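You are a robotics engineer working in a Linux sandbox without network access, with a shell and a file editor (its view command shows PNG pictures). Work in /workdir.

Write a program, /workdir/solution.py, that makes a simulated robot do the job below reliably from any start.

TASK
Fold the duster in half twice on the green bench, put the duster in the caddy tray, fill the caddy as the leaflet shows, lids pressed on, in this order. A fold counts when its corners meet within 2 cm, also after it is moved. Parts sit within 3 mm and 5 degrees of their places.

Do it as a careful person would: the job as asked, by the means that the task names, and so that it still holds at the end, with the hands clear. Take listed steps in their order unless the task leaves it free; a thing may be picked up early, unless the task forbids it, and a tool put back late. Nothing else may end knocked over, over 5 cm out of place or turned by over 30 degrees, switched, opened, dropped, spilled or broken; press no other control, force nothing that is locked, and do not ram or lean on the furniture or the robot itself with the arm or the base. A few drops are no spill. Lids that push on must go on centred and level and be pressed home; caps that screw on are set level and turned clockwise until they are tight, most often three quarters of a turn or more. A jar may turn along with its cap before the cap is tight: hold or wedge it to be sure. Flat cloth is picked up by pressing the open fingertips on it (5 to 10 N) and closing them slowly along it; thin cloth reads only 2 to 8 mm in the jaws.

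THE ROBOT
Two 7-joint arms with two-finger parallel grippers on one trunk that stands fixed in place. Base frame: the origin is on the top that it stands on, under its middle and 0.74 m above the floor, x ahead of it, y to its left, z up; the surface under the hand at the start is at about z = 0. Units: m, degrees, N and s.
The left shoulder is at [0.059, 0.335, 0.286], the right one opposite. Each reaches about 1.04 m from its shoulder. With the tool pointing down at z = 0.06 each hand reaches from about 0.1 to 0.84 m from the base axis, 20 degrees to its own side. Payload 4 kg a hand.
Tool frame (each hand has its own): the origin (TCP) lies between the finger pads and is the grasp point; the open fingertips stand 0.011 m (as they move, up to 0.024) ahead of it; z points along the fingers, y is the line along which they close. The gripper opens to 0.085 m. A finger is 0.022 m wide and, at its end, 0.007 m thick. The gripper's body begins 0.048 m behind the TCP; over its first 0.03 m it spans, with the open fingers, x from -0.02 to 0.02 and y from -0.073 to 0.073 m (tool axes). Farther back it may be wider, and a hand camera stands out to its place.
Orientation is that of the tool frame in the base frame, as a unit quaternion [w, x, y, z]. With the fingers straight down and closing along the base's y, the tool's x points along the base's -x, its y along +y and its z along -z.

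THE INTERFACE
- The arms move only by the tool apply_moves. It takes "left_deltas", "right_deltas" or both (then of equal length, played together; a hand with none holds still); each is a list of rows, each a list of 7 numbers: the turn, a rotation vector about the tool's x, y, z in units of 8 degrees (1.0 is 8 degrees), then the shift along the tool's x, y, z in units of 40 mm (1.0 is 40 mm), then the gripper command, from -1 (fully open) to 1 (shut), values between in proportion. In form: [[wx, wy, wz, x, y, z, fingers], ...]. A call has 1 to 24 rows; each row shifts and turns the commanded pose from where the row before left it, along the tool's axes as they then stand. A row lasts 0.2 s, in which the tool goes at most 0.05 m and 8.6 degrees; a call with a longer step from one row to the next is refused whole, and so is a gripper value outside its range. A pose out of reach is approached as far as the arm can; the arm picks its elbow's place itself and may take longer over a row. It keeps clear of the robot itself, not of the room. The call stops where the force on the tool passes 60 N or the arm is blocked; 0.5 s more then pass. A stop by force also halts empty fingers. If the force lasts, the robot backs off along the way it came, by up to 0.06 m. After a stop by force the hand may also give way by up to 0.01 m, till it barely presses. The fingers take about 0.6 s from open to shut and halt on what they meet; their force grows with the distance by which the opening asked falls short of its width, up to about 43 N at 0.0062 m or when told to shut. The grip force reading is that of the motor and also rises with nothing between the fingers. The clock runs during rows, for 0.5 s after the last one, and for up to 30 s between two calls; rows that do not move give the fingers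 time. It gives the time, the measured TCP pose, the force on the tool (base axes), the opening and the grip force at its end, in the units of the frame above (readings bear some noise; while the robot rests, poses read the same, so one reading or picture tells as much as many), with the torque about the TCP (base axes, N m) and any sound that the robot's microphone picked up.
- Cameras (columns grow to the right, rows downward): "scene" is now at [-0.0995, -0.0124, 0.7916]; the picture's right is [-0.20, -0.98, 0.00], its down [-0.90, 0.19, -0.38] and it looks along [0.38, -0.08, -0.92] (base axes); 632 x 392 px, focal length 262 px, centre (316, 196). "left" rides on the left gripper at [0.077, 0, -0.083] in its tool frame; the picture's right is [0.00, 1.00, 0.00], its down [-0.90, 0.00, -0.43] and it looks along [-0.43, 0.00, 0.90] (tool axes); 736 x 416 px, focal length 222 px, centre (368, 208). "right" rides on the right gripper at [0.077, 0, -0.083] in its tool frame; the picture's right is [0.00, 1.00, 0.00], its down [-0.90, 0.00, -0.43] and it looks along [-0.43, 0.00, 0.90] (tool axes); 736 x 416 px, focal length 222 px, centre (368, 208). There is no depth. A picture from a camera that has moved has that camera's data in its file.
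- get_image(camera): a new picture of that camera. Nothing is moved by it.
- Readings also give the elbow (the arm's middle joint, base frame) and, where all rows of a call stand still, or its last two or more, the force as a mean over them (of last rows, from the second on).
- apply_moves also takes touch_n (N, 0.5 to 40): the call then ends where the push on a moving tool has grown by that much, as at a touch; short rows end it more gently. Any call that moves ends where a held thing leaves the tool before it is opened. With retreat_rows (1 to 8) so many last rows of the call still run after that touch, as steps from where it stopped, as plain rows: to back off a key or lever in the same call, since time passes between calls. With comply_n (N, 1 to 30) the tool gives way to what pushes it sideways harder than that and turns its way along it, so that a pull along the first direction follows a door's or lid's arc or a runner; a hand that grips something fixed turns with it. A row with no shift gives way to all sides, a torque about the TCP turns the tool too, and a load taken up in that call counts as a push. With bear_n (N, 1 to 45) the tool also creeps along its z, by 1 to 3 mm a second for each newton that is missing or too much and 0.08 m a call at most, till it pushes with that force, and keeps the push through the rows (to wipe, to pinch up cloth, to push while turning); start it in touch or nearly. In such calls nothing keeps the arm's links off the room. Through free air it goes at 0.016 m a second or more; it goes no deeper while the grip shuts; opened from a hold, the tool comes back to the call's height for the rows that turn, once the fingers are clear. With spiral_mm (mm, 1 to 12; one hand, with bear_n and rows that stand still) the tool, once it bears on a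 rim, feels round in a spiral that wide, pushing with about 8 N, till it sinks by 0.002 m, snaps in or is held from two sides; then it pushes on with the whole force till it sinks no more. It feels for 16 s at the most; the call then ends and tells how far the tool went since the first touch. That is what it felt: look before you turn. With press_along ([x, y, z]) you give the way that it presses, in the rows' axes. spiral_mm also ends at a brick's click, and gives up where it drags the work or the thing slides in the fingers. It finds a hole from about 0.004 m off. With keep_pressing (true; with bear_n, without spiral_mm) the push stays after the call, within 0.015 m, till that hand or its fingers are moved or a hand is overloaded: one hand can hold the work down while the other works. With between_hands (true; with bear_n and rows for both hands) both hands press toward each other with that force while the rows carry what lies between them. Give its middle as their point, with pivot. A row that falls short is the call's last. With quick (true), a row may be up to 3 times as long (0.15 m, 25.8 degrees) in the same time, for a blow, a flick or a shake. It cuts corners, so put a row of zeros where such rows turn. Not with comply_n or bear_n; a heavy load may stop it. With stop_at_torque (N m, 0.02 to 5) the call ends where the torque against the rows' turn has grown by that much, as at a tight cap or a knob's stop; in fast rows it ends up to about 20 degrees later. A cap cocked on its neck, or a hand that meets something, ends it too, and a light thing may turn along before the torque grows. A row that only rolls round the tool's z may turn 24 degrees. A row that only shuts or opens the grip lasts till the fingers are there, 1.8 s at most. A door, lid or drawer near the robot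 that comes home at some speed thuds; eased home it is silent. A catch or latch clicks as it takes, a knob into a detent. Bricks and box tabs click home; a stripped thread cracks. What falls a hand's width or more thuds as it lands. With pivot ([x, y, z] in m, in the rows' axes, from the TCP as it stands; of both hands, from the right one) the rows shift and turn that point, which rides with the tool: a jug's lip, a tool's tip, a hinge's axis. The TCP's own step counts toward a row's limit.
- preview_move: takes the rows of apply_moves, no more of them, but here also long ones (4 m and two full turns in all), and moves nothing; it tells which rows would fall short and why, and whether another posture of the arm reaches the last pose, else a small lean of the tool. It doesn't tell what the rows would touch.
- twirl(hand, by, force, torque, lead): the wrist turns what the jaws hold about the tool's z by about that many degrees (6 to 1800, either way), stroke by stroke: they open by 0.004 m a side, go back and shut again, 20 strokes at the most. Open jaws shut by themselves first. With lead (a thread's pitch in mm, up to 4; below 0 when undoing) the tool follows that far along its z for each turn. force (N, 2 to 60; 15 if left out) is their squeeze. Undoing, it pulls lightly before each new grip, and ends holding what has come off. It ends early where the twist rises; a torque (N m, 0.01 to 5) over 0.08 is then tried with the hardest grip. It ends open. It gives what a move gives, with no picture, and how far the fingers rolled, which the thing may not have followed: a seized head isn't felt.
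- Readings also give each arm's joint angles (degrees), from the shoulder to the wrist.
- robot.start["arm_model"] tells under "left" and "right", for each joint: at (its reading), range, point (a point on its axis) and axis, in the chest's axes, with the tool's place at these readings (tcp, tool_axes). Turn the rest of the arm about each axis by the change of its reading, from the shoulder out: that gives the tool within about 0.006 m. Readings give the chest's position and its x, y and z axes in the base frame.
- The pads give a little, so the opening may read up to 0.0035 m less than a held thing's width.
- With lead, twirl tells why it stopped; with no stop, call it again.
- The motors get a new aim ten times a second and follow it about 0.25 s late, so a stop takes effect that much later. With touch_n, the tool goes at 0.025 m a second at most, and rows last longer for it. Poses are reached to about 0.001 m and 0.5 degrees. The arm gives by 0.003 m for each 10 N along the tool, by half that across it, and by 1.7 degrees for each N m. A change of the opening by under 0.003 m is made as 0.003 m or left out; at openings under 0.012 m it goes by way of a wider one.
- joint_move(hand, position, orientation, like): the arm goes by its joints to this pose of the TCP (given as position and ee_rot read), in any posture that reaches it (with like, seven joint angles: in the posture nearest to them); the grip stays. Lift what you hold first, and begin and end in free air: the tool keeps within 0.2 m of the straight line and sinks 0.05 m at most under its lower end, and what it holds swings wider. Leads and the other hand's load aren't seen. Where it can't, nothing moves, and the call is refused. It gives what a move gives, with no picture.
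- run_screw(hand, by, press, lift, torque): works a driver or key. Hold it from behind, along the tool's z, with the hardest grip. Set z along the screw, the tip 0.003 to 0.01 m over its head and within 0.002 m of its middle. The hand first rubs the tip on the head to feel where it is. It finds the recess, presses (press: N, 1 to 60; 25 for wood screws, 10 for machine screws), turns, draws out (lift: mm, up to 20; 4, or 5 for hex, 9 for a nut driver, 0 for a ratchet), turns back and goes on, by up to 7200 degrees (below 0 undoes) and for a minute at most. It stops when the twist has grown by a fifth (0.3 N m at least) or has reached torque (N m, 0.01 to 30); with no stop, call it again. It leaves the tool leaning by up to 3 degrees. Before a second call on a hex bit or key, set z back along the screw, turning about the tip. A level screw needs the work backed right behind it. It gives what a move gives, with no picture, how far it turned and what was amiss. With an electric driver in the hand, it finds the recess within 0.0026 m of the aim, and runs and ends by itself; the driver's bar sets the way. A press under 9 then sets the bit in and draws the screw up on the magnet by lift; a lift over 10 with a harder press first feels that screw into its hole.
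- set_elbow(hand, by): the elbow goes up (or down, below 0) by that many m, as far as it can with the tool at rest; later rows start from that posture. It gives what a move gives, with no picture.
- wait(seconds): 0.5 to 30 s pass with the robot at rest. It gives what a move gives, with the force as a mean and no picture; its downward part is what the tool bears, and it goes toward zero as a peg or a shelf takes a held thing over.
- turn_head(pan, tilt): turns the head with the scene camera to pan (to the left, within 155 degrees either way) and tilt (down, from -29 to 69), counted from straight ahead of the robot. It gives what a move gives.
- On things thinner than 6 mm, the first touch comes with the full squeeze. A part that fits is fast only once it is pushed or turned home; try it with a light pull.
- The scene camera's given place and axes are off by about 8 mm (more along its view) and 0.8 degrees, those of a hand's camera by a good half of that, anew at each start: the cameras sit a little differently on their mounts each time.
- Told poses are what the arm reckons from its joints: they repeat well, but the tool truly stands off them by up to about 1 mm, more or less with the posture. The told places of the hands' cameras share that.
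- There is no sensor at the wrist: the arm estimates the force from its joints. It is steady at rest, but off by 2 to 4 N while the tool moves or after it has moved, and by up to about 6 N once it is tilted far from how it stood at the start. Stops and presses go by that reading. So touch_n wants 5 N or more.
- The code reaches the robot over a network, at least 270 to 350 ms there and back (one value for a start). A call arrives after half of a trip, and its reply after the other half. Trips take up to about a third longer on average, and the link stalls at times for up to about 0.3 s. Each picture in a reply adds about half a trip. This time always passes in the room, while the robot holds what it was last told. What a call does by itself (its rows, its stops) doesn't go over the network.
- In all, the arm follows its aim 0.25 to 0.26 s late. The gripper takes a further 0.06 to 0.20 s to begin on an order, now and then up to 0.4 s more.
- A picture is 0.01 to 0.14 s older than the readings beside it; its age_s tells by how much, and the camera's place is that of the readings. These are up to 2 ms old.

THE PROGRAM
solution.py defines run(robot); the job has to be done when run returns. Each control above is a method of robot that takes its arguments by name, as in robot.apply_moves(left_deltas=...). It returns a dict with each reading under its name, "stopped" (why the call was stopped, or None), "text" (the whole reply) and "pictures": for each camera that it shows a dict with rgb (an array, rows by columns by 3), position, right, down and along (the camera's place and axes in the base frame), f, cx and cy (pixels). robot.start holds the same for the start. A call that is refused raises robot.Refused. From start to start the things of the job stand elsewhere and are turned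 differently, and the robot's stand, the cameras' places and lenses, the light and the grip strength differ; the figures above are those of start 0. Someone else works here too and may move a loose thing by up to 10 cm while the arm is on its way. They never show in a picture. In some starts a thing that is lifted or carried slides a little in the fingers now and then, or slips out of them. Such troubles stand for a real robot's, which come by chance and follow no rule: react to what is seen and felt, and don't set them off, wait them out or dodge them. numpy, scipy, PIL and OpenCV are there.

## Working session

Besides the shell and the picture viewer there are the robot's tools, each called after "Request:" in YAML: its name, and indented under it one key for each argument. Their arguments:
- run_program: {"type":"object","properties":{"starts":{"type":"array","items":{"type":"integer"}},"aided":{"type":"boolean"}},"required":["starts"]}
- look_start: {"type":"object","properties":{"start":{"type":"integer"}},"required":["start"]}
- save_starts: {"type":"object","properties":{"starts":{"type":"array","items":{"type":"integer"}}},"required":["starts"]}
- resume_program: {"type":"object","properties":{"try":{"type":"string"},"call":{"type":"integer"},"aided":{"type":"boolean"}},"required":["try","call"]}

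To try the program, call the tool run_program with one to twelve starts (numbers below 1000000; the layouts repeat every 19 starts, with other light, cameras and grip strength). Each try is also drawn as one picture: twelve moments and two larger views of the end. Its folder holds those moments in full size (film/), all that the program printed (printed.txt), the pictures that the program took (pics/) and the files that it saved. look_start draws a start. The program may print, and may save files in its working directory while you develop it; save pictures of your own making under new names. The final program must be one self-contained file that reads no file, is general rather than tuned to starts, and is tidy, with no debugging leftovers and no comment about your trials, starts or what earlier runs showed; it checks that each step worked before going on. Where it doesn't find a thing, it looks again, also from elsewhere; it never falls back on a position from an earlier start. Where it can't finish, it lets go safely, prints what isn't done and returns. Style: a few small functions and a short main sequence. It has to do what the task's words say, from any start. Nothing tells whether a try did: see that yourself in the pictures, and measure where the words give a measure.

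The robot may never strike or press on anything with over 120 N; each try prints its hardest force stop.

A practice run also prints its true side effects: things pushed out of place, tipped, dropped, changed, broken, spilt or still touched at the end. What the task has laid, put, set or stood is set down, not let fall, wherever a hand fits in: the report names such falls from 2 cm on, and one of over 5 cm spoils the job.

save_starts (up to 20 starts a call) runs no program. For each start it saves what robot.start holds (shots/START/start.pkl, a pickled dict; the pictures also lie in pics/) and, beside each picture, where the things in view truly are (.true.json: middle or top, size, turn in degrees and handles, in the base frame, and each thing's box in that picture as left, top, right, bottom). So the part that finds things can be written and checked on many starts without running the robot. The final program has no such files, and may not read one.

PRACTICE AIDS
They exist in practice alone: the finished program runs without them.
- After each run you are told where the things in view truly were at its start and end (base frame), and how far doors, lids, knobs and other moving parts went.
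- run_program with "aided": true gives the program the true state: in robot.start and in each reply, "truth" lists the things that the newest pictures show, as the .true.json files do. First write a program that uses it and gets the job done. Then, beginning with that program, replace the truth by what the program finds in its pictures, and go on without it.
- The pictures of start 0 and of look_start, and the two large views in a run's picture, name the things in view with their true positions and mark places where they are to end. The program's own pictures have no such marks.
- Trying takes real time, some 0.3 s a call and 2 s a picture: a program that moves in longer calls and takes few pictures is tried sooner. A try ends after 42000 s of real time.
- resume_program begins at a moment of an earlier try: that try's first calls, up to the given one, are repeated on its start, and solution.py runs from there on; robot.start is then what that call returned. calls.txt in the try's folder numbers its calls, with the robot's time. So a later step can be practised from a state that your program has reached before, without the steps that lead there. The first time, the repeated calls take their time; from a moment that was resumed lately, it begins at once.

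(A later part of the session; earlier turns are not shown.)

View /workdir/v/a.png

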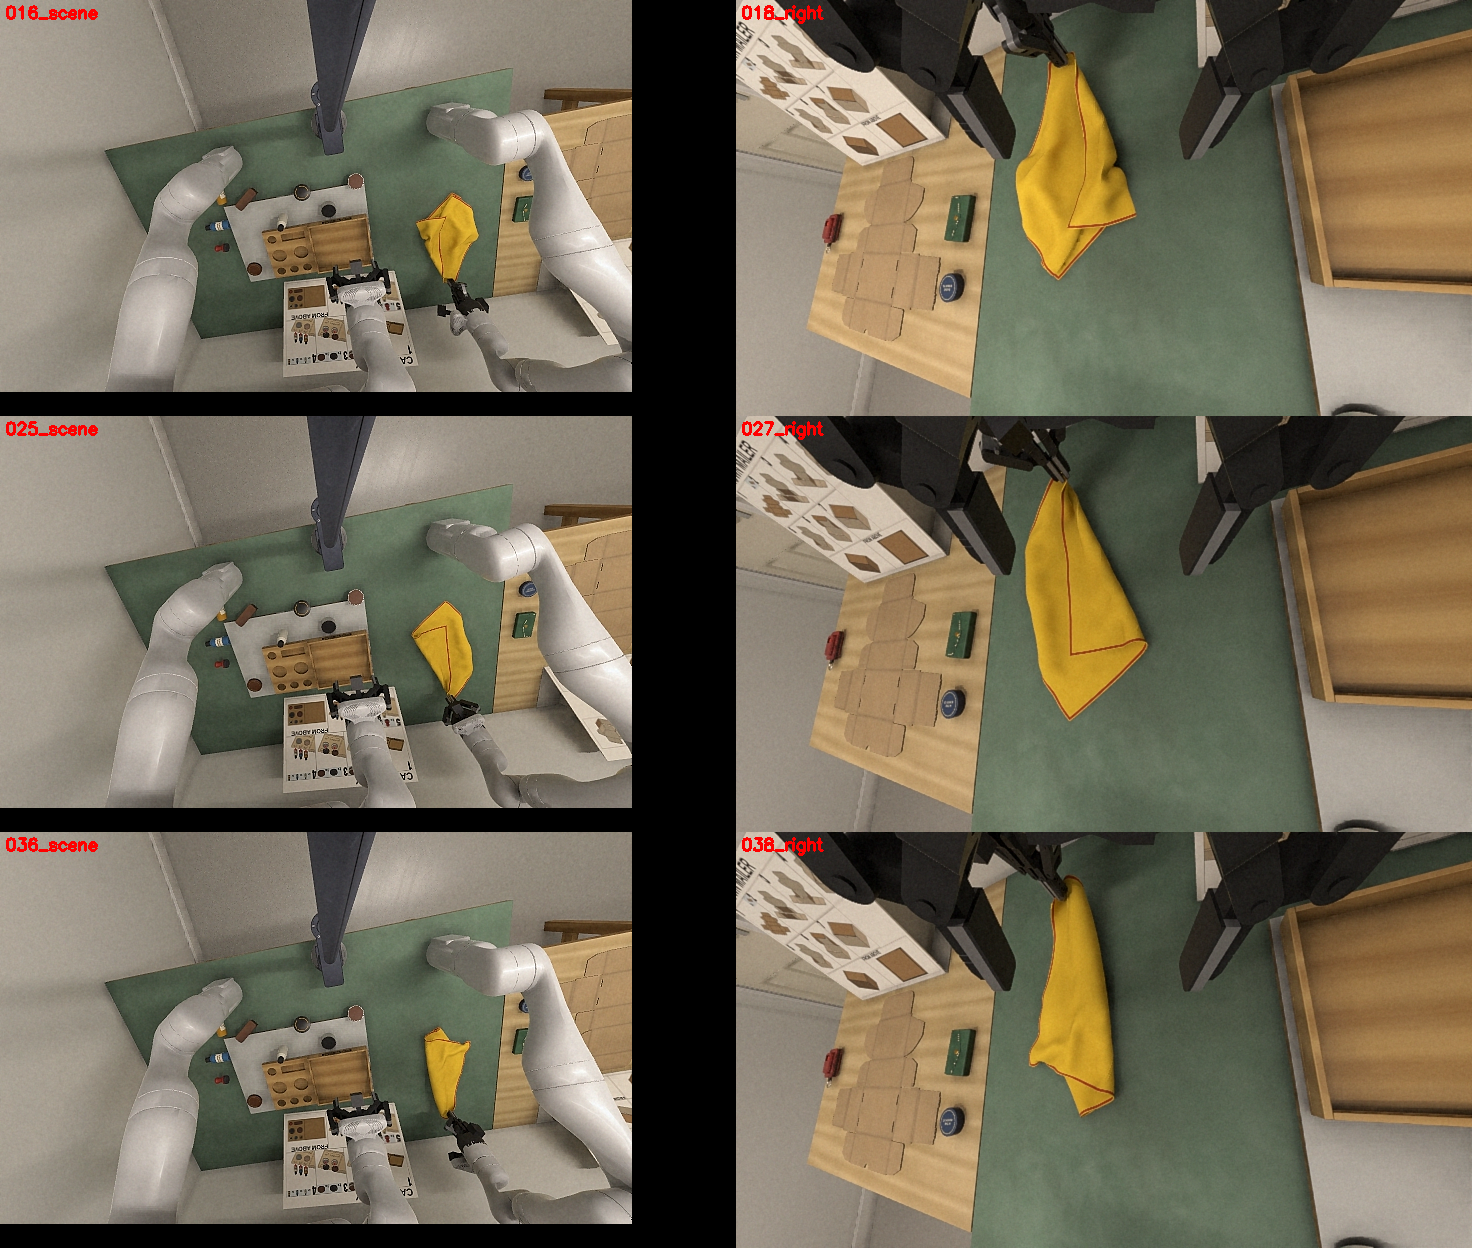

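```bash
cd /workdir && cat >> dev/base0.py <<'E'
def sweep(b,targets,n=None,speed=.12,spin=25,**kw):
    "targets: hand -> list of (p,R); smooth start and stop, polyline by index"
    from scipy.spatial.transform import Slerp
    P={h:[b.pose(h)]+[(np.array(p,float),R) for p,R in w] for h,w in targets.items()}
    m=len(next(iter(P.values())))
    d=[max(max(np.linalg.norm(w[i+1][0]-w[i][0])/speed,np.degrees(Rot.from_matrix(w[i][1].T@w[i+1][1]).magnitude())/spin) for w in P.values())+1e-4 for i in range(m-1)]
    T=np.r_[0,np.cumsum(d)]
    n=n or max(2,int(np.ceil(T[-1]*1.35/.2)))
    v=np.minimum(1,np.minimum(np.arange(n)+.5,n-.5-np.arange(n))/(n*.25)); s=np.r_[0,np.cumsum(v)]; s=np.clip(s/s[-1]*T[-1],0,T[-1])
    rows={}
    for h,w in P.items():
        p=np.array([np.interp(s,T,[q[0][k] for q in w]) for k in range(3)]).T
        R=Slerp(T,Rot.from_matrix([q[1] for q in w]))(s).as_matrix()
        rows[h]=[[*map(float,Rot.from_matrix(R[i].T@R[i+1]).as_rotvec(degrees=True)/8),*map(float,R[i].T@(p[i+1]-p[i])/.04),b.grip[h]] for i in range(n)]
    r=b.play(rows,**kw)
    for h,w in P.items():
        e=np.linalg.norm(b.pose(h)[0]-w[-1][0])
        if e>.006 and not kw: print('   SHORT',h,round(e,3),r['text'][:200])
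    return r
def things(b,name):
    T=b.last['truth']; T=T['things'] if isinstance(T,dict) else T
    return [t for t in T if t['name']==name]
def RX(a): return rot([1,0,0],a)
def RY(a): return rot([0,1,0],a)
def RZ(a): return rot([0,0,1],a)
def pinch(b,h,xy,R,w=.035,bear=7,zt=.04):
    b.grip[h]=1-2*w/.085
    sweep(b,{h:[([*xy,.11],R),([*xy,zt],R)]},speed=.18,spin=30)
    b.go(h,[*xy,.005],R,step=.005,touch_n=5)
    g0=b.grip[h]; b.grip[h]=1
    b.play({h:[[0,0,0,0,0,0,float(g)] for g in [g0,g0,*np.linspace(g0,1,8),1]]},bear_n=bear); b.info(h,'pinched')
E
cat dev/base0.py > solution.py; cat >> solution.py <<'E'
def run(robot):
    b=Bot(robot)
    t=time.time()
    cy=things(b,'care caddy')[0]['centre'][1]; Y=cy+.41
    C=duster(b)
    xy=C[3,:2]+unit([-.3,.9])*.012
    sweep(b,{'left':[([.35,.5,.25],down(60))],'right':[([*xy,.2],down(-107))]},speed=.18,spin=30)
    pinch(b,'right',xy,down(-107))
    sweep(b,{'right':[([*xy,.08],down(-107)),([xy[0]+.03,xy[1]-.12,.1],RX(30)@down(-90))]})
    C=duster(b,'left'); b.look('scene')
    xy=C[0,:2]+unit(C[[1,2],:2].mean(0)-C[0,:2])*.012
    pinch(b,'left',xy,down(90))
    b.look('left')
    RL,RR=RX(-25)@down(90),RX(25)@down(-90)
    sweep(b,{'left':[([*xy,.15],down(90)),([.42,Y+.1,.36],RL)],'right':[(b.pose('right')[0]+[0,0,.08],RR),([.45,Y-.1,.36],RR)]})
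    duster(b,'scene')
    sweep(b,{'left':[([.6,Y+.115,.34],RL)],'right':[([.6,Y-.115,.34],RR)]})
    duster(b,'scene'); b.info('left'); b.info('right')
    RL2,RR2=RY(-30)@RL,RY(-30)@RR
    sweep(b,{'left':[([.56,Y+.115,.27],RL),([.42,Y+.115,.12],RL2),([.3,Y+.115,.04],RL2)],'right':[([.56,Y-.115,.27],RR),([.42,Y-.115,.12],RR2),([.3,Y-.115,.04],RR2)]})
    duster(b,'scene'); b.look('left'); b.look('right'); b.info('left'); b.info('right')
    b.grip={'left':.4,'right':.4}
    b.play({h:[[0,0,0,0,0,0,.4]]*2 for h in ('left','right')})
    sweep(b,{'left':[([.26,Y+.13,.08],RL2),([.4,Y+.15,.25],RL)],'right':[([.26,Y-.13,.08],RR2),([.4,Y-.25,.25],RR)]})
    duster(b,'scene'); b.look('left')
    print(time.time()-t)
E
```

```text
(no output)
```

Request:
run_program:
  starts: [0,1,5,16]
  aided: true

```text
start 0: the program ran to its end; ended at 61 s after 27 calls; force stops 0; side effects: none; picture: runs/005_start0/film.png
truly, at the start (base frame, m): duster middle [0.365, 0.42, 0.017], its own corners [[0.29, 0.347, 0.012], [0.268, 0.432, 0.014], [0.429, 0.43, 0.001], [0.409, 0.327, 0.001]], 25% lying open; green bench top [0.375, -0.085, 0.0], turned 90.0 degrees; caddy tray top [0.415, -0.028, 0.018], turned 90.0 degrees; small oil bottle middle [0.147, -0.386, 0.015], turned -90.0 degrees; small cleaner bottle middle [0.269, -0.431, 0.015], turned 180.0 degrees; small cream bottle middle [0.278, -0.203, 0.053], turned 119.0 degrees; polish tin middle [0.195, 0.052, 0.022], turned -177.0 degrees; polish tin middle [0.272, -0.048, 0.026], turned 83.0 degrees; shine brush middle [0.187, -0.301, 0.023], turned 127.0 degrees; polish knob middle [0.357, -0.447, 0.014], turned -37.0 degrees; polish lid middle [0.466, -0.357, 0.017], turned 21.0 degrees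; polish lid middle [0.201, -0.122, 0.016], turned -10.0 degrees; care caddy middle [0.415, -0.107, 0.026], turned -90.0 degrees; caddy board middle [0.365, -0.155, 0.006], turned -90.0 degrees; caddy leaflet middle [0.664, -0.065, 0.133], turned -93.0 degrees
truly, at the end (base frame, m): duster middle [0.436, 0.443, 0.015], its own corners [[0.292, 0.421, 0.009], [0.501, 0.374, 0.002], [0.414, 0.454, 0.001], [0.53, 0.377, 0.004]], 27% lying open; green bench top [0.375, -0.085, 0.0], turned 90.0 degrees; caddy tray top [0.415, -0.028, 0.018], turned 90.0 degrees; small oil bottle middle [0.147, -0.386, 0.015], turned -90.0 degrees; small cleaner bottle middle [0.269, -0.431, 0.015], turned 180.0 degrees; small cream bottle middle [0.278, -0.203, 0.053], turned 119.0 degrees; polish tin middle [0.195, 0.052, 0.022], turned -177.0 degrees; polish tin middle [0.272, -0.048, 0.026], turned 83.0 degrees; shine brush middle [0.187, -0.301, 0.023], turned 127.0 degrees; polish knob middle [0.357, -0.447, 0.014], turned -37.0 degrees; polish lid middle [0.466, -0.357, 0.017], turned 21.0 degrees; polish lid middle [0.201, -0.122, 0.016], turned -10.0 degrees; leather coin purse middle [0.405, 0.596, 0.008], turned -4.0 degrees; care caddy middle [0.415, -0.107, 0.026], turned -90.0 degrees; balm tin middle [0.275, 0.596, 0.008], turned -85.0 degrees; caddy board middle [0.365, -0.155, 0.006], turned -90.0 degrees
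truly, parts that move: brown mailer right inner wall turns from 90 (shut) to 0 (open) degrees: 0 at the start, 0 to 0 on the way, 0 at the end; brown mailer right outer wall turns from 90 (shut) to 0 (open) degrees: -0 at the start, -0 to -0 on the way, -0 at the end; brown mailer right wall top turns from 90 (shut) to 0 (open) degrees: 0 at the start, 0 to 0 on the way, 0 at the end; brown mailer right back ear turns from 90 (shut) to 0 (open) degrees: 0 at the start, 0 to 0 on the way, 0 at the end; brown mailer right front ear turns from 90 (shut) to 0 (open) degrees: -0 at the start, -0 to -0 on the way, -0 at the end
ft_gri
  duster [[0.29, 0.347, 0.012], [0.268, 0.432, 0.014], [0.429, 0.43, 0.001], [0.409, 0.327, 0.001]] 0.25 0.056
STOP stopped in row 3 (left hand): the force on the tool changed by as much as was asked (hand on the other arm); the commanded pose now lies on the row's line, as far along as the tool got
pinched left t 36.9 p [0.2984, 0.3566, 0.0242] F [2.3, 0.2, 6.0] w 0.0016 g 43.0 J [-8.7, 30.9, -2.7, 144.6, 17.4, 4.7, 79.6]
STOP stopped in row 22 (right hand): the arm was blocked (hand on something outside); the commanded pose is now the measured one
   SHORT left 0.013 time_s: 42.6
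left_position: [0.4128, 0.4017, 0.3492]
left_ee_rot: [0.146, 0.694, -0.69, 0.145]
left_wrist_force: [2.3, -0.8, -0.6]
left_ft_torque: [0.15, 0.1, -0.2]
left_grip_width: 0.0016
left_grippe
   SHORT right 0.022 time_s: 42.6
left_position: [0.4128, 0.4017, 0.3492]
left_ee_rot: [0.146, 0.694, -0.69, 0.145]
left_wrist_force: [2.3, -0.8, -0.6]
left_ft_torque: [0.15, 0.1, -0.2]
left_grip_width: 0.0016
left_grippe
  duster [[0.413, 0.387, 0.337], [0.351, 0.424, 0.074], [0.42, 0.456, 0.001], [0.371, 0.421, 0.109]] 0.1 0.356
STOP stopped in row 3 (right hand): the arm was blocked; the commanded pose is now the measured one
   SHORT left 0.179 time_s: 44.5
left_position: [0.4216, 0.4021, 0.3491]
left_ee_rot: [0.146, 0.694, -0.69, 0.145]
left_wrist_force: [0.4, -2.2, -1.9]
left_ft_torque: [0.2, -0.27, -0.23]
left_grip_width: 0.0016
left_grip
   SHORT right 0.158 time_s: 44.5
left_position: [0.4216, 0.4021, 0.3491]
left_ee_rot: [0.146, 0.694, -0.69, 0.145]
left_wrist_force: [0.4, -2.2, -1.9]
left_ft_torque: [0.2, -0.27, -0.23]
left_grip_width: 0.0016
left_grip
  duster [[0.422, 0.388, 0.337], [0.351, 0.426, 0.077], [0.42, 0.451, 0.001], [0.369, 0.421, 0.112]] 0.11 0.356
 left t 44.5 p [0.4216, 0.4021, 0.3491] F [0.4, -2.2, -1.9] w 0.0016 g 43.0 J [-38.1, 14.8, -12.3, 86.7, -18.2, 89.6, 117.4]
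 right t 44.5 p [0.4434, 0.2115, 0.3386] F [0.5, 1.3, 0.2] w 0.0 g 34.1 J [50.3, 37.0, 8.1, 53.3, -23.4, 74.2, 49.1]
  duster [[0.305, 0.404, 0.03], [0.501, 0.374, 0.001], [0.414, 0.454, 0.001], [0.529, 0.377, 0.007]] 0.26 0.051
 left t 52.5 p [0.2996, 0.4179, 0.0401] F [0.1, -2.6, 1.4] w 0.0016 g 42.9 J [-98.1, 55.4, -46.3, 144.2, 2.8, 3.4, 157.1]
 right t 52.5 p [0.2989, 0.1886, 0.0404] F [-0.9, 1.0, 1.7] w 0.0 g 34.6 J [89.1, 46.4, 19.5, 116.6, -29.5, -15.1, 48.3]
  duster [[0.292, 0.421, 0.009], [0.501, 0.374, 0.002], [0.414, 0.454, 0.001], [0.53, 0.377, 0.004]] 0.27 0.049
127.76938104629517

start 1: the program ran to its end; ended at 56 s after 26 calls; force stops 0; side effects: none; picture: runs/005_start1/film.png
truly, at the start (base frame, m): duster middle [0.391, 0.361, 0.022], its own corners [[0.322, 0.299, 0.005], [0.308, 0.387, 0.001], [0.439, 0.337, 0.025], [0.438, 0.268, 0.001]], 20% lying open; green bench top [0.325, -0.135, 0.0], turned 90.0 degrees; caddy tray top [0.365, -0.078, 0.018], turned 90.0 degrees; small oil bottle middle [0.414, -0.489, 0.015], turned 2.0 degrees; small cleaner bottle middle [0.264, -0.383, 0.053], turned -104.0 degrees; small cream bottle middle [0.31, -0.395, 0.053], turned -90.0 degrees; polish tin middle [0.184, 0.043, 0.021], turned -31.0 degrees; polish tin middle [0.175, -0.051, 0.026], turned -46.0 degrees; shine brush middle [0.185, -0.407, 0.028], turned -102.0 degrees; polish knob middle [0.26, -0.432, 0.035], turned 76.0 degrees; polish lid middle [0.192, -0.315, 0.017], turned -172.0 degrees; polish lid middle [0.178, -0.169, 0.017], turned -65.0 degrees; caddy leaflet middle [0.593, -0.259, 0.133], turned -90.0 degrees; care caddy middle [0.365, -0.157, 0.026], turned -90.0 degrees; caddy board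 middle [0.315, -0.205, 0.006], turned -90.0 degrees
truly, at the end (base frame, m): duster middle [0.474, 0.189, 0.012], its own corners [[0.577, 0.114, 0.001], [0.465, 0.216, 0.001], [0.464, 0.19, 0.015], [0.323, 0.157, 0.002]], 30% lying open; small oil bottle middle [0.414, -0.489, 0.015], turned 2.0 degrees; small cream bottle middle [0.31, -0.395, 0.053], turned -90.0 degrees; polish lid middle [0.178, -0.169, 0.017], turned -65.0 degrees; leather coin purse middle [0.355, 0.546, 0.008], turned -4.0 degrees; balm tin middle [0.225, 0.546, 0.008], turned -85.0 degrees; brown mailer right inner wall middle [0.227, 0.642, 0.002], turned to 0.0 degrees (shut 90.0, open 0.0); care caddy middle [0.365, -0.157, 0.026], turned -90.0 degrees; brown mailer right wall top middle [0.227, 0.681, 0.002], turned to 0.0 degrees (shut 90.0, open 0.0); caddy board middle [0.315, -0.205, 0.006], turned -90.0 degrees; brown mailer right back ear middle [0.318, 0.736, 0.002], turned to 0.0 degrees (shut 90.0, open 0.0); brown mailer right outer wall middle [0.227, 0.721, 0.002], turned to -0.0 degrees (shut 90.0, open 0.0); brown mailer right lid wing middle [0.411, 0.742, 0.002], turned to 0.0 degrees (shut 90.0, open 0.0); brown mailer right front ear middle [0.135, 0.736, 0.002], turned to -0.0 degrees (shut 90.0, open 0.0)
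truly, parts that move: brown mailer right inner wall turns from 90 (shut) to 0 (open) degrees: 0 at the start, 0 to 0 on the way, 0 at the end; brown mailer right outer wall turns from 90 (shut) to 0 (open) degrees: -0 at the start, -0 to -0 on the way, -0 at the end; brown mailer right wall top turns from 90 (shut) to 0 (open) degrees: 0 at the start, 0 to 0 on the way, 0 at the end; brown mailer right back ear turns from 90 (shut) to 0 (open) degrees: 0 at the start, 0 to 0 on the way, 0 at the end; brown mailer right lid wing turns from 90 (shut) to 0 (open) degrees: 0 at the start, 0 to 0 on the way, 0 at the end; brown mailer right front ear turns from 90 (shut) to 0 (open) degrees: -0 at the start, -0 to -0 on the way, -0 at the end
 0.692, -0.145]
left_wrist_force: [-0.6, -1.1, 1.5]
left_ft_torque: [0.38, -0.02, -0.13]
left_grip_width: 0.0
left_gri
  duster [[0.449, 0.156, 0.079], [0.465, 0.21, 0.001], [0.421, 0.221, 0.078], [0.448, 0.152, 0.312]] 0.13 0.337
STOP stopped in row 3 (right hand): the arm was blocked; the commanded pose is now the measured one
   SHORT left 0.176 time_s: 42.1
left_position: [0.4246, 0.3522, 0.3473]
left_ee_rot: [-0.148, -0.691, 0.693, -0.145]
left_wrist_force: [0.3, -0.6, 1.5]
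left_ft_torque: [0.37, 0.11, -0.01]
left_grip_width: 0.0
left_gripp
   SHORT right 0.143 time_s: 42.1
left_position: [0.4246, 0.3522, 0.3473]
left_ee_rot: [-0.148, -0.691, 0.693, -0.145]
left_wrist_force: [0.3, -0.6, 1.5]
left_ft_torque: [0.37, 0.11, -0.01]
left_grip_width: 0.0
left_gripp
  duster [[0.438, 0.159, 0.082], [0.473, 0.214, 0.001], [0.426, 0.202, 0.075], [0.456, 0.151, 0.312]] 0.13 0.337
 left t 42.1 p [0.4246, 0.3522, 0.3473] F [0.3, -0.6, 1.5] w 0.0 g 4.5 J [-22.8, 12.0, -0.9, 90.4, -21.8, 87.5, 115.0]
 right t 42.1 p [0.4572, 0.1488, 0.339] F [-0.4, -0.7, 0.5] w 0.0023 g 29.1 J [17.1, 40.6, -54.1, 61.2, 19.5, 70.9, 29.2]
   SHORT left 0.064 time_s: 50.3
left_position: [0.3541, 0.3706, 0.0741]
left_ee_rot: [0.027, -0.625, 0.708, -0.329]
left_wrist_force: [-0.8, -0.5, 0.9]
left_ft_torque: [0.15, 0.23, 0.12]
left_grip_width: 0.0
left_grippe
   SHORT right 0.043 time_s: 50.3
left_position: [0.3541, 0.3706, 0.0741]
left_ee_rot: [0.027, -0.625, 0.708, -0.329]
left_wrist_force: [-0.8, -0.5, 0.9]
left_ft_torque: [0.15, 0.23, 0.12]
left_grip_width: 0.0
left_grippe
  duster [[0.576, 0.114, 0.001], [0.465, 0.216, 0.001], [0.463, 0.19, 0.014], [0.349, 0.14, 0.041]] 0.29 0.064
 left t 50.3 p [0.3541, 0.3706, 0.0741] F [-0.8, -0.5, 0.9] w 0.0 g 5.7 J [-86.1, 51.1, -55.1, 145.1, -34.8, -2.0, 176.4]
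 right t 50.3 p [0.3361, 0.138, 0.0636] F [1.2, -1.3, 1.1] w 0.0023 g 29.1 J [97.4, 46.8, 42.5, 123.6, 32.4, -20.0, -11.9]
   SHORT left 0.185 time_s: 55.2
left_position: [0.3505, 0.3728, 0.0747]
left_ee_rot: [0.024, -0.626, 0.708, -0.327]
left_wrist_force: [0.7, -0.8, -0.6]
left_ft_torque: [0.1, 0.15, 0.05]
left_grip_width: 0.0261
left_grip
   SHORT right 0.238 time_s: 55.2
left_position: [0.3505, 0.3728, 0.0747]
left_ee_rot: [0.024, -0.626, 0.708, -0.327]
left_wrist_force: [0.7, -0.8, -0.6]
left_ft_torque: [0.1, 0.15, 0.05]
left_grip_width: 0.0261
left_grip
  duster [[0.577, 0.114, 0.001], [0.465, 0.216, 0.001], [0.464, 0.19, 0.015], [0.323, 0.157, 0.002]] 0.3 0.043
175.70771837234497

start 5: the program ran to its end; ended at 53 s after 32 calls; force stops 0; side effects: none; picture: runs/005_start5/film.png
truly, at the start (base frame, m): duster middle [0.403, 0.285, 0.016], its own corners [[0.307, 0.26, 0.001], [0.335, 0.347, 0.01], [0.473, 0.258, 0.001], [0.415, 0.185, 0.001]], 25% lying open; green bench top [0.375, -0.185, 0.0], turned 90.0 degrees; caddy tray top [0.415, -0.128, 0.018], turned 90.0 degrees; small oil bottle middle [0.269, -0.388, 0.053], turned 101.0 degrees; small cleaner bottle middle [0.571, -0.509, 0.015], turned -112.0 degrees; small cream bottle middle [0.47, -0.549, 0.015], turned -179.0 degrees; polish tin middle [0.208, -0.05, 0.026], turned -23.0 degrees; polish tin middle [0.192, -0.128, 0.021], turned -96.0 degrees; shine brush middle [0.194, -0.45, 0.025], turned 162.0 degrees; polish knob middle [0.315, -0.553, 0.014], turned -170.0 degrees; polish lid middle [0.228, -0.31, 0.017], turned 36.0 degrees; polish lid middle [0.25, -0.231, 0.017], turned 90.0 degrees; caddy leaflet middle [0.666, -0.244, 0.133], turned -91.0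 degrees; care caddy middle [0.415, -0.207, 0.026], turned -90.0 degrees; caddy board middle [0.365, -0.255, 0.006], turned -90.0 degrees
truly, at the end (base frame, m): duster middle [0.358, 0.28, 0.011], its own corners [[0.25, 0.189, 0.001], [0.252, 0.278, 0.001], [0.468, 0.259, 0.001], [0.422, 0.17, 0.001]], 40% lying open; green bench top [0.375, -0.185, 0.0], turned 90.0 degrees; caddy tray top [0.415, -0.128, 0.018], turned 90.0 degrees; small oil bottle middle [0.269, -0.388, 0.053], turned 101.0 degrees; small cleaner bottle middle [0.571, -0.509, 0.015], turned -112.0 degrees; small cream bottle middle [0.47, -0.549, 0.015], turned -179.0 degrees; polish tin middle [0.208, -0.05, 0.026], turned -23.0 degrees; polish tin middle [0.192, -0.128, 0.021], turned -96.0 degrees; shine brush middle [0.194, -0.45, 0.025], turned 162.0 degrees; polish knob middle [0.315, -0.553, 0.014], turned -170.0 degrees; polish lid middle [0.228, -0.31, 0.017], turned 36.0 degrees; polish lid middle [0.25, -0.231, 0.017], turned 90.0 degrees; care caddy middle [0.415, -0.207, 0.026], turned -90.0 degrees; caddy board middle [0.365, -0.255, 0.006], turned -90.0 degrees; leather coin purse middle [0.405, 0.496, 0.008], turned -4.0 degrees; balm tin middle [0.275, 0.496, 0.008], turned -85.0 degrees
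truly, parts that move: brown mailer right inner wall turns from 90 (shut) to 0 (open) degrees: 0 at the start, 0 to 0 on the way, 0 at the end
T right 0.299 time_s: 38.8
left_position: [0.3535, 0.2574, 0.1165]
left_ee_rot: [-0.056, -0.705, 0.705, -0.053]
left_wrist_force: [-0.3, -1.0, -1.1]
left_ft_torque: [0.1, 0.06, -0.11]
left_grip_width: 0.0008
left_g
  duster [[0.296, 0.2, 0.004], [0.299, 0.331, 0.001], [0.473, 0.257, 0.001], [0.412, 0.176, 0.001]] 0.3 0.101
   SHORT left 0.318 time_s: 40.6
left_position: [0.3677, 0.261, 0.13]
left_ee_rot: [-0.058, -0.704, 0.705, -0.059]
left_wrist_force: [0.3, -0.9, -1.6]
left_ft_torque: [0.1, 0.19, -0.22]
left_grip_width: 0.0008
left_gripp
   SHORT right 0.33 time_s: 40.6
left_position: [0.3677, 0.261, 0.13]
left_ee_rot: [-0.058, -0.704, 0.705, -0.059]
left_wrist_force: [0.3, -0.9, -1.6]
left_ft_torque: [0.1, 0.19, -0.22]
left_grip_width: 0.0008
left_gripp
  duster [[0.295, 0.203, 0.007], [0.292, 0.311, 0.001], [0.473, 0.257, 0.001], [0.412, 0.176, 0.001]] 0.28 0.117
 left t 40.6 p [0.3677, 0.261, 0.13] F [0.3, -0.9, -1.6] w 0.0008 g 19.9 J [-35.8, 25.5, -50.9, 125.7, 17.4, 36.8, 64.4]
 right t 40.6 p [0.406, -0.1497, 0.218] F [-2.1, 0.7, -0.7] w 0.0 g 30.2 J [64.3, 66.0, 110.6, 101.9, -61.7, 117.4, -175.2]
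   SHORT left 0.09 time_s: 44.0
left_position: [0.2805, 0.2676, 0.1123]
left_ee_rot: [-0.032, -0.694, 0.713, -0.091]
left_wrist_force: [1.5, -0.3, -0.6]
left_ft_torque: [0.09, 0.47, -0.04]
left_grip_width: 0.0008
left_g
   SHORT right 0.358 time_s: 44.0
left_position: [0.2805, 0.2676, 0.1123]
left_ee_rot: [-0.032, -0.694, 0.713, -0.091]
left_wrist_force: [1.5, -0.3, -0.6]
left_ft_torque: [0.09, 0.47, -0.04]
left_grip_width: 0.0008
left_g
  duster [[0.249, 0.191, 0.001], [0.253, 0.277, 0.001], [0.468, 0.259, 0.001], [0.421, 0.17, 0.001]] 0.38 0.092
 left t 44.0 p [0.2805, 0.2676, 0.1123] F [1.5, -0.3, -0.6] w 0.0008 g 20.3 J [-45.7, 17.1, -57.1, 145.2, 15.4, 19.7, 67.9]
 right t 44.0 p [0.3378, -0.2344, 0.192] F [-1.2, 0.3, -0.4] w 0.0 g 30.5 J [62.4, 54.6, 108.5, 122.5, -51.1, 100.1, -155.5]
   SHORT left 0.132 time_s: 51.7
left_position: [0.348, 0.2634, 0.1676]
left_ee_rot: [0.101, 0.717, -0.689, 0.027]
left_wrist_force: [-0.9, -1.0, -0.6]
left_ft_torque: [0.09, -0.16, -0.11]
left_grip_width: 0.026
left_gri
   SHORT right 0.149 time_s: 51.7
left_position: [0.348, 0.2634, 0.1676]
left_ee_rot: [0.101, 0.717, -0.689, 0.027]
left_wrist_force: [-0.9, -1.0, -0.6]
left_ft_torque: [0.09, -0.16, -0.11]
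left_grip_width: 0.026
left_gri
  duster [[0.25, 0.189, 0.001], [0.252, 0.278, 0.001], [0.468, 0.259, 0.001], [0.422, 0.17, 0.001]] 0.4 0.042
119.13578844070435

start 16: the program ran to its end; ended at 63 s after 28 calls; force stops 0; side effects: none; picture: runs/005_start16/film.png
truly, at the start (base frame, m): duster middle [0.372, 0.397, 0.021], its own corners [[0.32, 0.367, 0.001], [0.292, 0.436, 0.003], [0.402, 0.368, 0.029], [0.413, 0.305, 0.001]], 20% lying open; green bench top [0.375, -0.085, 0.0], turned 90.0 degrees; caddy tray top [0.415, -0.028, 0.018], turned 90.0 degrees; small oil bottle middle [0.309, -0.325, 0.053], turned 101.0 degrees; small cleaner bottle middle [0.486, -0.442, 0.015], turned -179.0 degrees; small cream bottle middle [0.36, -0.345, 0.053], turned -90.0 degrees; polish tin middle [0.196, 0.053, 0.023], turned 125.0 degrees; polish tin middle [0.25, -0.045, 0.026], turned -90.0 degrees; shine brush middle [0.206, -0.399, 0.025], turned 26.0 degrees; polish knob middle [0.363, -0.438, 0.014], turned -10.0 degrees; polish lid middle [0.25, -0.217, 0.017], turned 90.0 degrees; polish lid middle [0.226, -0.139, 0.017], turned -116.0 degrees; care caddy middle [0.415, -0.107, 0.026], turned -90.0 degrees; caddy board middle [0.365, -0.155, 0.006], turned -90.0 degrees; caddy leaflet middle [0.663, -0.095, 0.133], turned -87.0 degrees
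truly, at the end (base frame, m): duster middle [0.441, 0.227, 0.013], its own corners [[0.549, 0.156, 0.011], [0.458, 0.285, 0.001], [0.503, 0.112, 0.005], [0.316, 0.195, 0.005]], 32% lying open; green bench top [0.375, -0.085, 0.0], turned 90.0 degrees; caddy tray top [0.415, -0.028, 0.018], turned 90.0 degrees; small oil bottle middle [0.309, -0.325, 0.053], turned 101.0 degrees; small cleaner bottle middle [0.486, -0.442, 0.015], turned -179.0 degrees; small cream bottle middle [0.36, -0.345, 0.053], turned -90.0 degrees; polish tin middle [0.196, 0.053, 0.023], turned 125.0 degrees; polish tin middle [0.25, -0.045, 0.026], turned -90.0 degrees; shine brush middle [0.206, -0.399, 0.025], turned 26.0 degrees; polish knob middle [0.363, -0.438, 0.014], turned -10.0 degrees; polish lid middle [0.25, -0.217, 0.017], turned 90.0 degrees; polish lid middle [0.226, -0.139, 0.017], turned -116.0 degrees; leather coin purse middle [0.405, 0.596, 0.008], turned -4.0 degrees; care caddy middle [0.415, -0.107, 0.026], turned -90.0 degrees; balm tin middle [0.275, 0.596, 0.008], turned -85.0 degrees; caddy board middle [0.365, -0.155, 0.006], turned -90.0 degrees
truly, parts that move: brown mailer right inner wall turns from 90 (shut) to 0 (open) degrees: 0 at the start, 0 to 0 on the way, 0 at the end; brown mailer right back ear turns from 90 (shut) to 0 (open) degrees: 0 at the start, 0 to 0 on the way, 0 at the end; brown mailer right wall top turns from 90 (shut) to 0 (open) degrees: 0 at the start, 0 to 0 on the way, 0 at the end; brown mailer right outer wall turns from 90 (shut) to 0 (open) degrees: -0 at the start, -0 to -0 on the way, -0 at the end; brown mailer right front ear turns from 90 (shut) to 0 (open) degrees: -0 at the start, -0 to -0 on the way, -0 at the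 end
0.364, 0.029], [0.405, 0.303, 0.036]] 0.19 0.075
   SHORT left 0.098 time_s: 32.3
left_position: [0.3302, 0.393, 0.1363]
left_ee_rot: [0.002, -0.676, 0.737, -0.011]
left_wrist_force: [-8.9, 2.7, 11.4]
left_ft_torque: [-0.33, -1.2, -0.04]
left_grip_width: 0.0352
left_gr
pinched left t 37.9 p [0.3304, 0.3919, 0.1329] F [-5.7, 2.4, 6.3] w 0.0 g 20.6 J [-22.2, 12.5, -9.7, 131.9, 2.5, 34.7, 106.3]
STOP stopped in row 22 (right hand): the arm was blocked (forearm on something outside); the commanded pose is now the measured one
   SHORT left 0.022 time_s: 43.6
left_position: [0.4183, 0.399, 0.3385]
left_ee_rot: [0.141, 0.696, -0.692, 0.129]
left_wrist_force: [-2.4, -1.9, -0.4]
left_ft_torque: [0.37, -0.28, 0.21]
left_grip_width: 0.0
left_grippe
   SHORT right 0.017 time_s: 43.6
left_position: [0.4183, 0.399, 0.3385]
left_ee_rot: [0.141, 0.696, -0.692, 0.129]
left_wrist_force: [-2.4, -1.9, -0.4]
left_ft_torque: [0.37, -0.28, 0.21]
left_grip_width: 0.0
left_grippe
  duster [[0.474, 0.191, 0.102], [0.429, 0.286, 0.005], [0.457, 0.145, 0.108], [0.44, 0.218, 0.328]] 0.17 0.354
STOP stopped in row 3 (right hand): the arm was blocked (forearm on something outside); the commanded pose is now the measured one
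   SHORT left 0.175 time_s: 45.6
left_position: [0.4261, 0.3998, 0.3369]
left_ee_rot: [0.14, 0.696, -0.692, 0.128]
left_wrist_force: [0.2, -1.4, -0.7]
left_ft_torque: [0.37, 0.28, -0.02]
left_grip_width: 0.0
left_gripper
   SHORT right 0.159 time_s: 45.6
left_position: [0.4261, 0.3998, 0.3369]
left_ee_rot: [0.14, 0.696, -0.692, 0.128]
left_wrist_force: [0.2, -1.4, -0.7]
left_ft_torque: [0.37, 0.28, -0.02]
left_grip_width: 0.0
left_gripper
  duster [[0.465, 0.197, 0.096], [0.434, 0.286, 0.005], [0.448, 0.153, 0.099], [0.444, 0.218, 0.325]] 0.16 0.351
 left t 45.6 p [0.4261, 0.3998, 0.3369] F [0.2, -1.4, -0.7] w 0.0 g 20.5 J [-31.8, 15.1, -6.7, 87.6, -17.6, 88.0, 117.1]
 right t 45.6 p [0.4434, 0.2143, 0.3512] F [0.5, -1.6, -1.2] w 0.0025 g 26.3 J [43.9, 34.9, -6.2, 56.0, -14.1, 68.6, 46.1]
  duster [[0.548, 0.156, 0.011], [0.458, 0.285, 0.001], [0.5, 0.113, 0.009], [0.313, 0.192, 0.018]] 0.32 0.053
 left t 53.9 p [0.2988, 0.4175, 0.0402] F [-0.6, 0.6, 0.9] w 0.0 g 20.7 J [-98.2, 55.4, -46.0, 144.3, -3.8, 3.4, 164.0]
 right t 53.9 p [0.2999, 0.1892, 0.0398] F [0.3, -3.0, 0.0] w 0.0025 g 25.8 J [93.6, 47.9, 26.0, 116.7, -14.8, -13.7, 31.3]
  duster [[0.549, 0.156, 0.011], [0.458, 0.285, 0.001], [0.503, 0.112, 0.005], [0.316, 0.195, 0.005]] 0.32 0.052
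162.6060287952423
```

```bash
cd /workdir && cat dev/base0.py > solution.py; cat >> solution.py <<'E'
def run(robot):
    b=Bot(robot)
    b.go2([.3,.55,.3],down(30),[.3,-.45,.3],down(-30))
    for pan,tilt in [(0,-10),(0,25),(50,10),(-50,10),(20,69),(120,30),(-120,30)]:
        r=robot.turn_head(pan=pan,tilt=tilt); 
        if 'scene' not in r['pictures']: b.look('scene')
    robot.turn_head(pan=0,tilt=0)
    b.go('left',*aim([.35,.55,.35],[.3,-.2,.45])); b.look('left')
    b.go('right',*aim([.4,-.45,.35],[.3,.2,.5])); b.look('right')
E
```

```text
(no output)
```

Request:
run_program:
  starts: [0]

```text
start 0: the program ran to its end; ended at 38 s after 20 calls; force stops 0; side effects: none; picture: runs/006_start0/film.png
truly, at the start (base frame, m): duster middle [0.365, 0.42, 0.017], its own corners [[0.29, 0.347, 0.012], [0.268, 0.432, 0.014], [0.429, 0.43, 0.001], [0.409, 0.327, 0.001]], 25% lying open; green bench top [0.375, -0.085, 0.0], turned 90.0 degrees; caddy tray top [0.415, -0.028, 0.018], turned 90.0 degrees; small oil bottle middle [0.147, -0.386, 0.015], turned -90.0 degrees; small cleaner bottle middle [0.269, -0.431, 0.015], turned 180.0 degrees; small cream bottle middle [0.278, -0.203, 0.053], turned 119.0 degrees; polish tin middle [0.195, 0.052, 0.022], turned -177.0 degrees; polish tin middle [0.272, -0.048, 0.026], turned 83.0 degrees; shine brush middle [0.187, -0.301, 0.023], turned 127.0 degrees; polish knob middle [0.357, -0.447, 0.014], turned -37.0 degrees; polish lid middle [0.466, -0.357, 0.017], turned 21.0 degrees; polish lid middle [0.201, -0.122, 0.016], turned -10.0 degrees; care caddy middle [0.415, -0.107, 0.026], turned -90.0 degrees; caddy board middle [0.365, -0.155, 0.006], turned -90.0 degrees;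 caddy leaflet middle [0.664, -0.065, 0.133], turned -93.0 degrees
truly, at the end (base frame, m): green bench top [0.375, -0.085, 0.0], turned 90.0 degrees; caddy tray top [0.415, -0.028, 0.018], turned 90.0 degrees; small oil bottle middle [0.147, -0.386, 0.015], turned -90.0 degrees; small cleaner bottle middle [0.269, -0.431, 0.015], turned 180.0 degrees; small cream bottle middle [0.278, -0.203, 0.053], turned 119.0 degrees; polish tin middle [0.195, 0.052, 0.022], turned -177.0 degrees; polish tin middle [0.272, -0.048, 0.026], turned 83.0 degrees; shine brush middle [0.187, -0.301, 0.023], turned 127.0 degrees; polish knob middle [0.357, -0.447, 0.014], turned -37.0 degrees; polish lid middle [0.466, -0.357, 0.017], turned 21.0 degrees; polish lid middle [0.201, -0.122, 0.016], turned -10.0 degrees; caddy board middle [0.365, -0.155, 0.006], turned -90.0 degrees; care caddy middle [0.415, -0.107, 0.026], turned -90.0 degrees
truly, parts that move: brown mailer right inner wall turns from 90 (shut) to 0 (open) degrees: 0 at the start, 0 to 0 on the way, 0 at the end; brown mailer right outer wall turns from 90 (shut) to 0 (open) degrees: -0 at the start, -0 to -0 on the way, -0 at the end; brown mailer right back ear turns from 90 (shut) to 0 (open) degrees: 0 at the start, 0 to 0 on the way, 0 at the end; brown mailer right wall top turns from 90 (shut) to 0 (open) degrees: 0 at the start, 0 to 0 on the way, 0 at the end
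STOP stopped in row 2 (right hand): the arm was blocked (upper arm on something outside); the commanded pose is now the measured one
```

```bash
cd /workdir && P=runs/006_start0/pics; python3 dev/mont.py v/a.png 3 .9 0 $(ls $P/*.png | tail -n +4)
```

```text
(no output)
```

View /workdir/v/a.png

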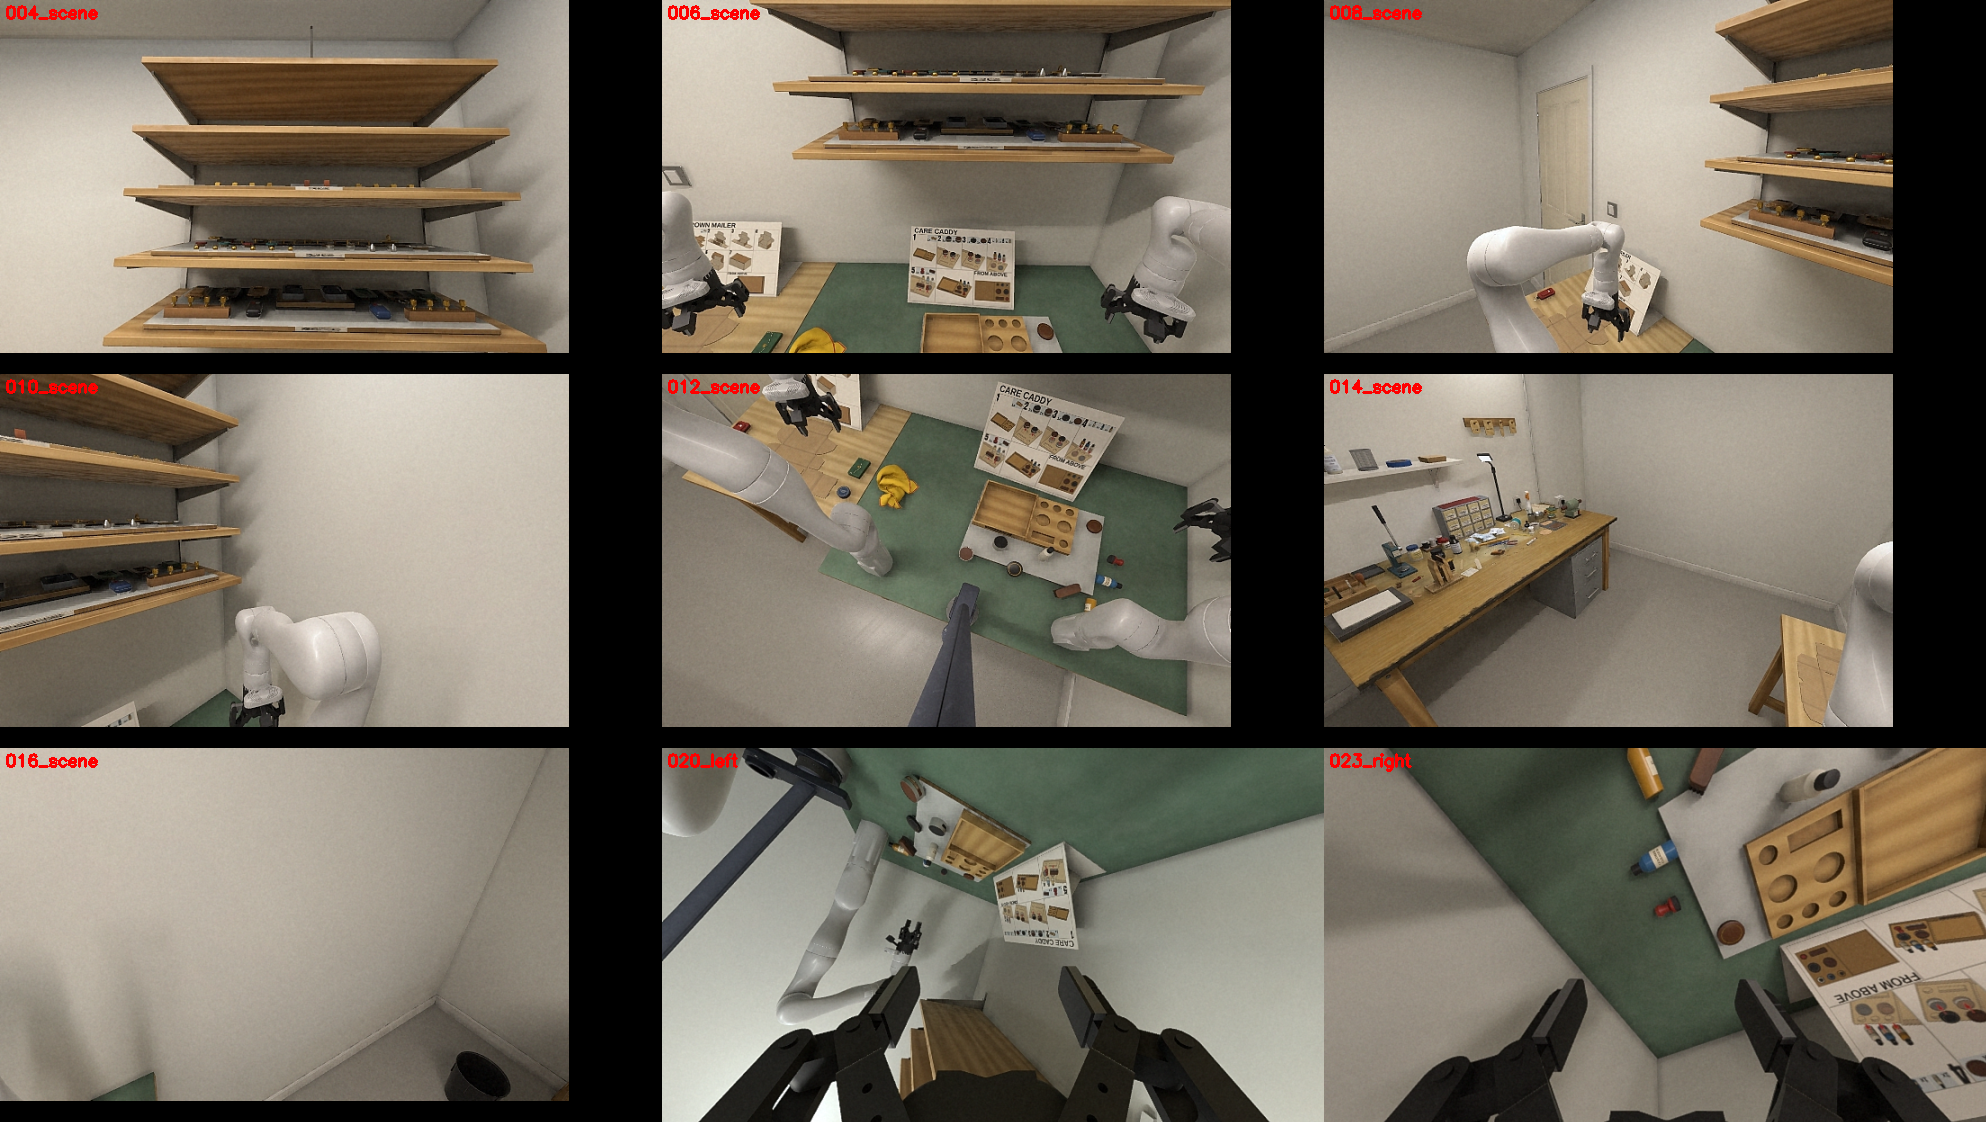

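```bash
cd /workdir && cat > dev/g.py <<'E'
import json,cv2,numpy as np
def load(f):
    p=json.load(open(f[:-4]+'.json')); p={k:np.array(v) if isinstance(v,list) else v for k,v in p.items()}; p['rgb']=cv2.imread(f)[:,:,::-1].copy(); return p
def ray(p,u,v): 
    d=p['along']+p['right']*(u-p['cx'])/p['f']+p['down']*(v-p['cy'])/p['f']; return d/np.linalg.norm(d)
def hit(p,u,v,ax,val):
    d=ray(p,u,v); return p['position']+d*(val-p['position'][ax])/d[ax]
def tri(obs):
    A=np.zeros((3,3));b=np.zeros(3)
    for p,u,v in obs:
        d=ray(p,u,v);M=np.eye(3)-np.outer(d,d);A+=M;b+=M@p['position']
    return np.linalg.solve(A,b)
def proj(p,X):
    v=np.asarray(X)-p['position']; return np.stack([v@p['right'],v@p['down']],-1)/(v@p['along'])[...,None]*p['f']+[p['cx'],p['cy']]
E
python3 -c "
import cv2
a=cv2.imread('runs/006_start0/pics/006_scene.png');b=cv2.imread('runs/006_start0/pics/020_left.png')
a=cv2.resize(a[40:320],None,fx=2.4,fy=2.4,interpolation=cv2.INTER_CUBIC);b=cv2.resize(b[190:416,100:606],None,fx=3,fy=3,interpolation=cv2.INTER_CUBIC)
import numpy as np
cv2.imwrite('v/a.png',np.vstack([a,b[:,:a.shape[1]]]))"
```

```text
(no output)
```

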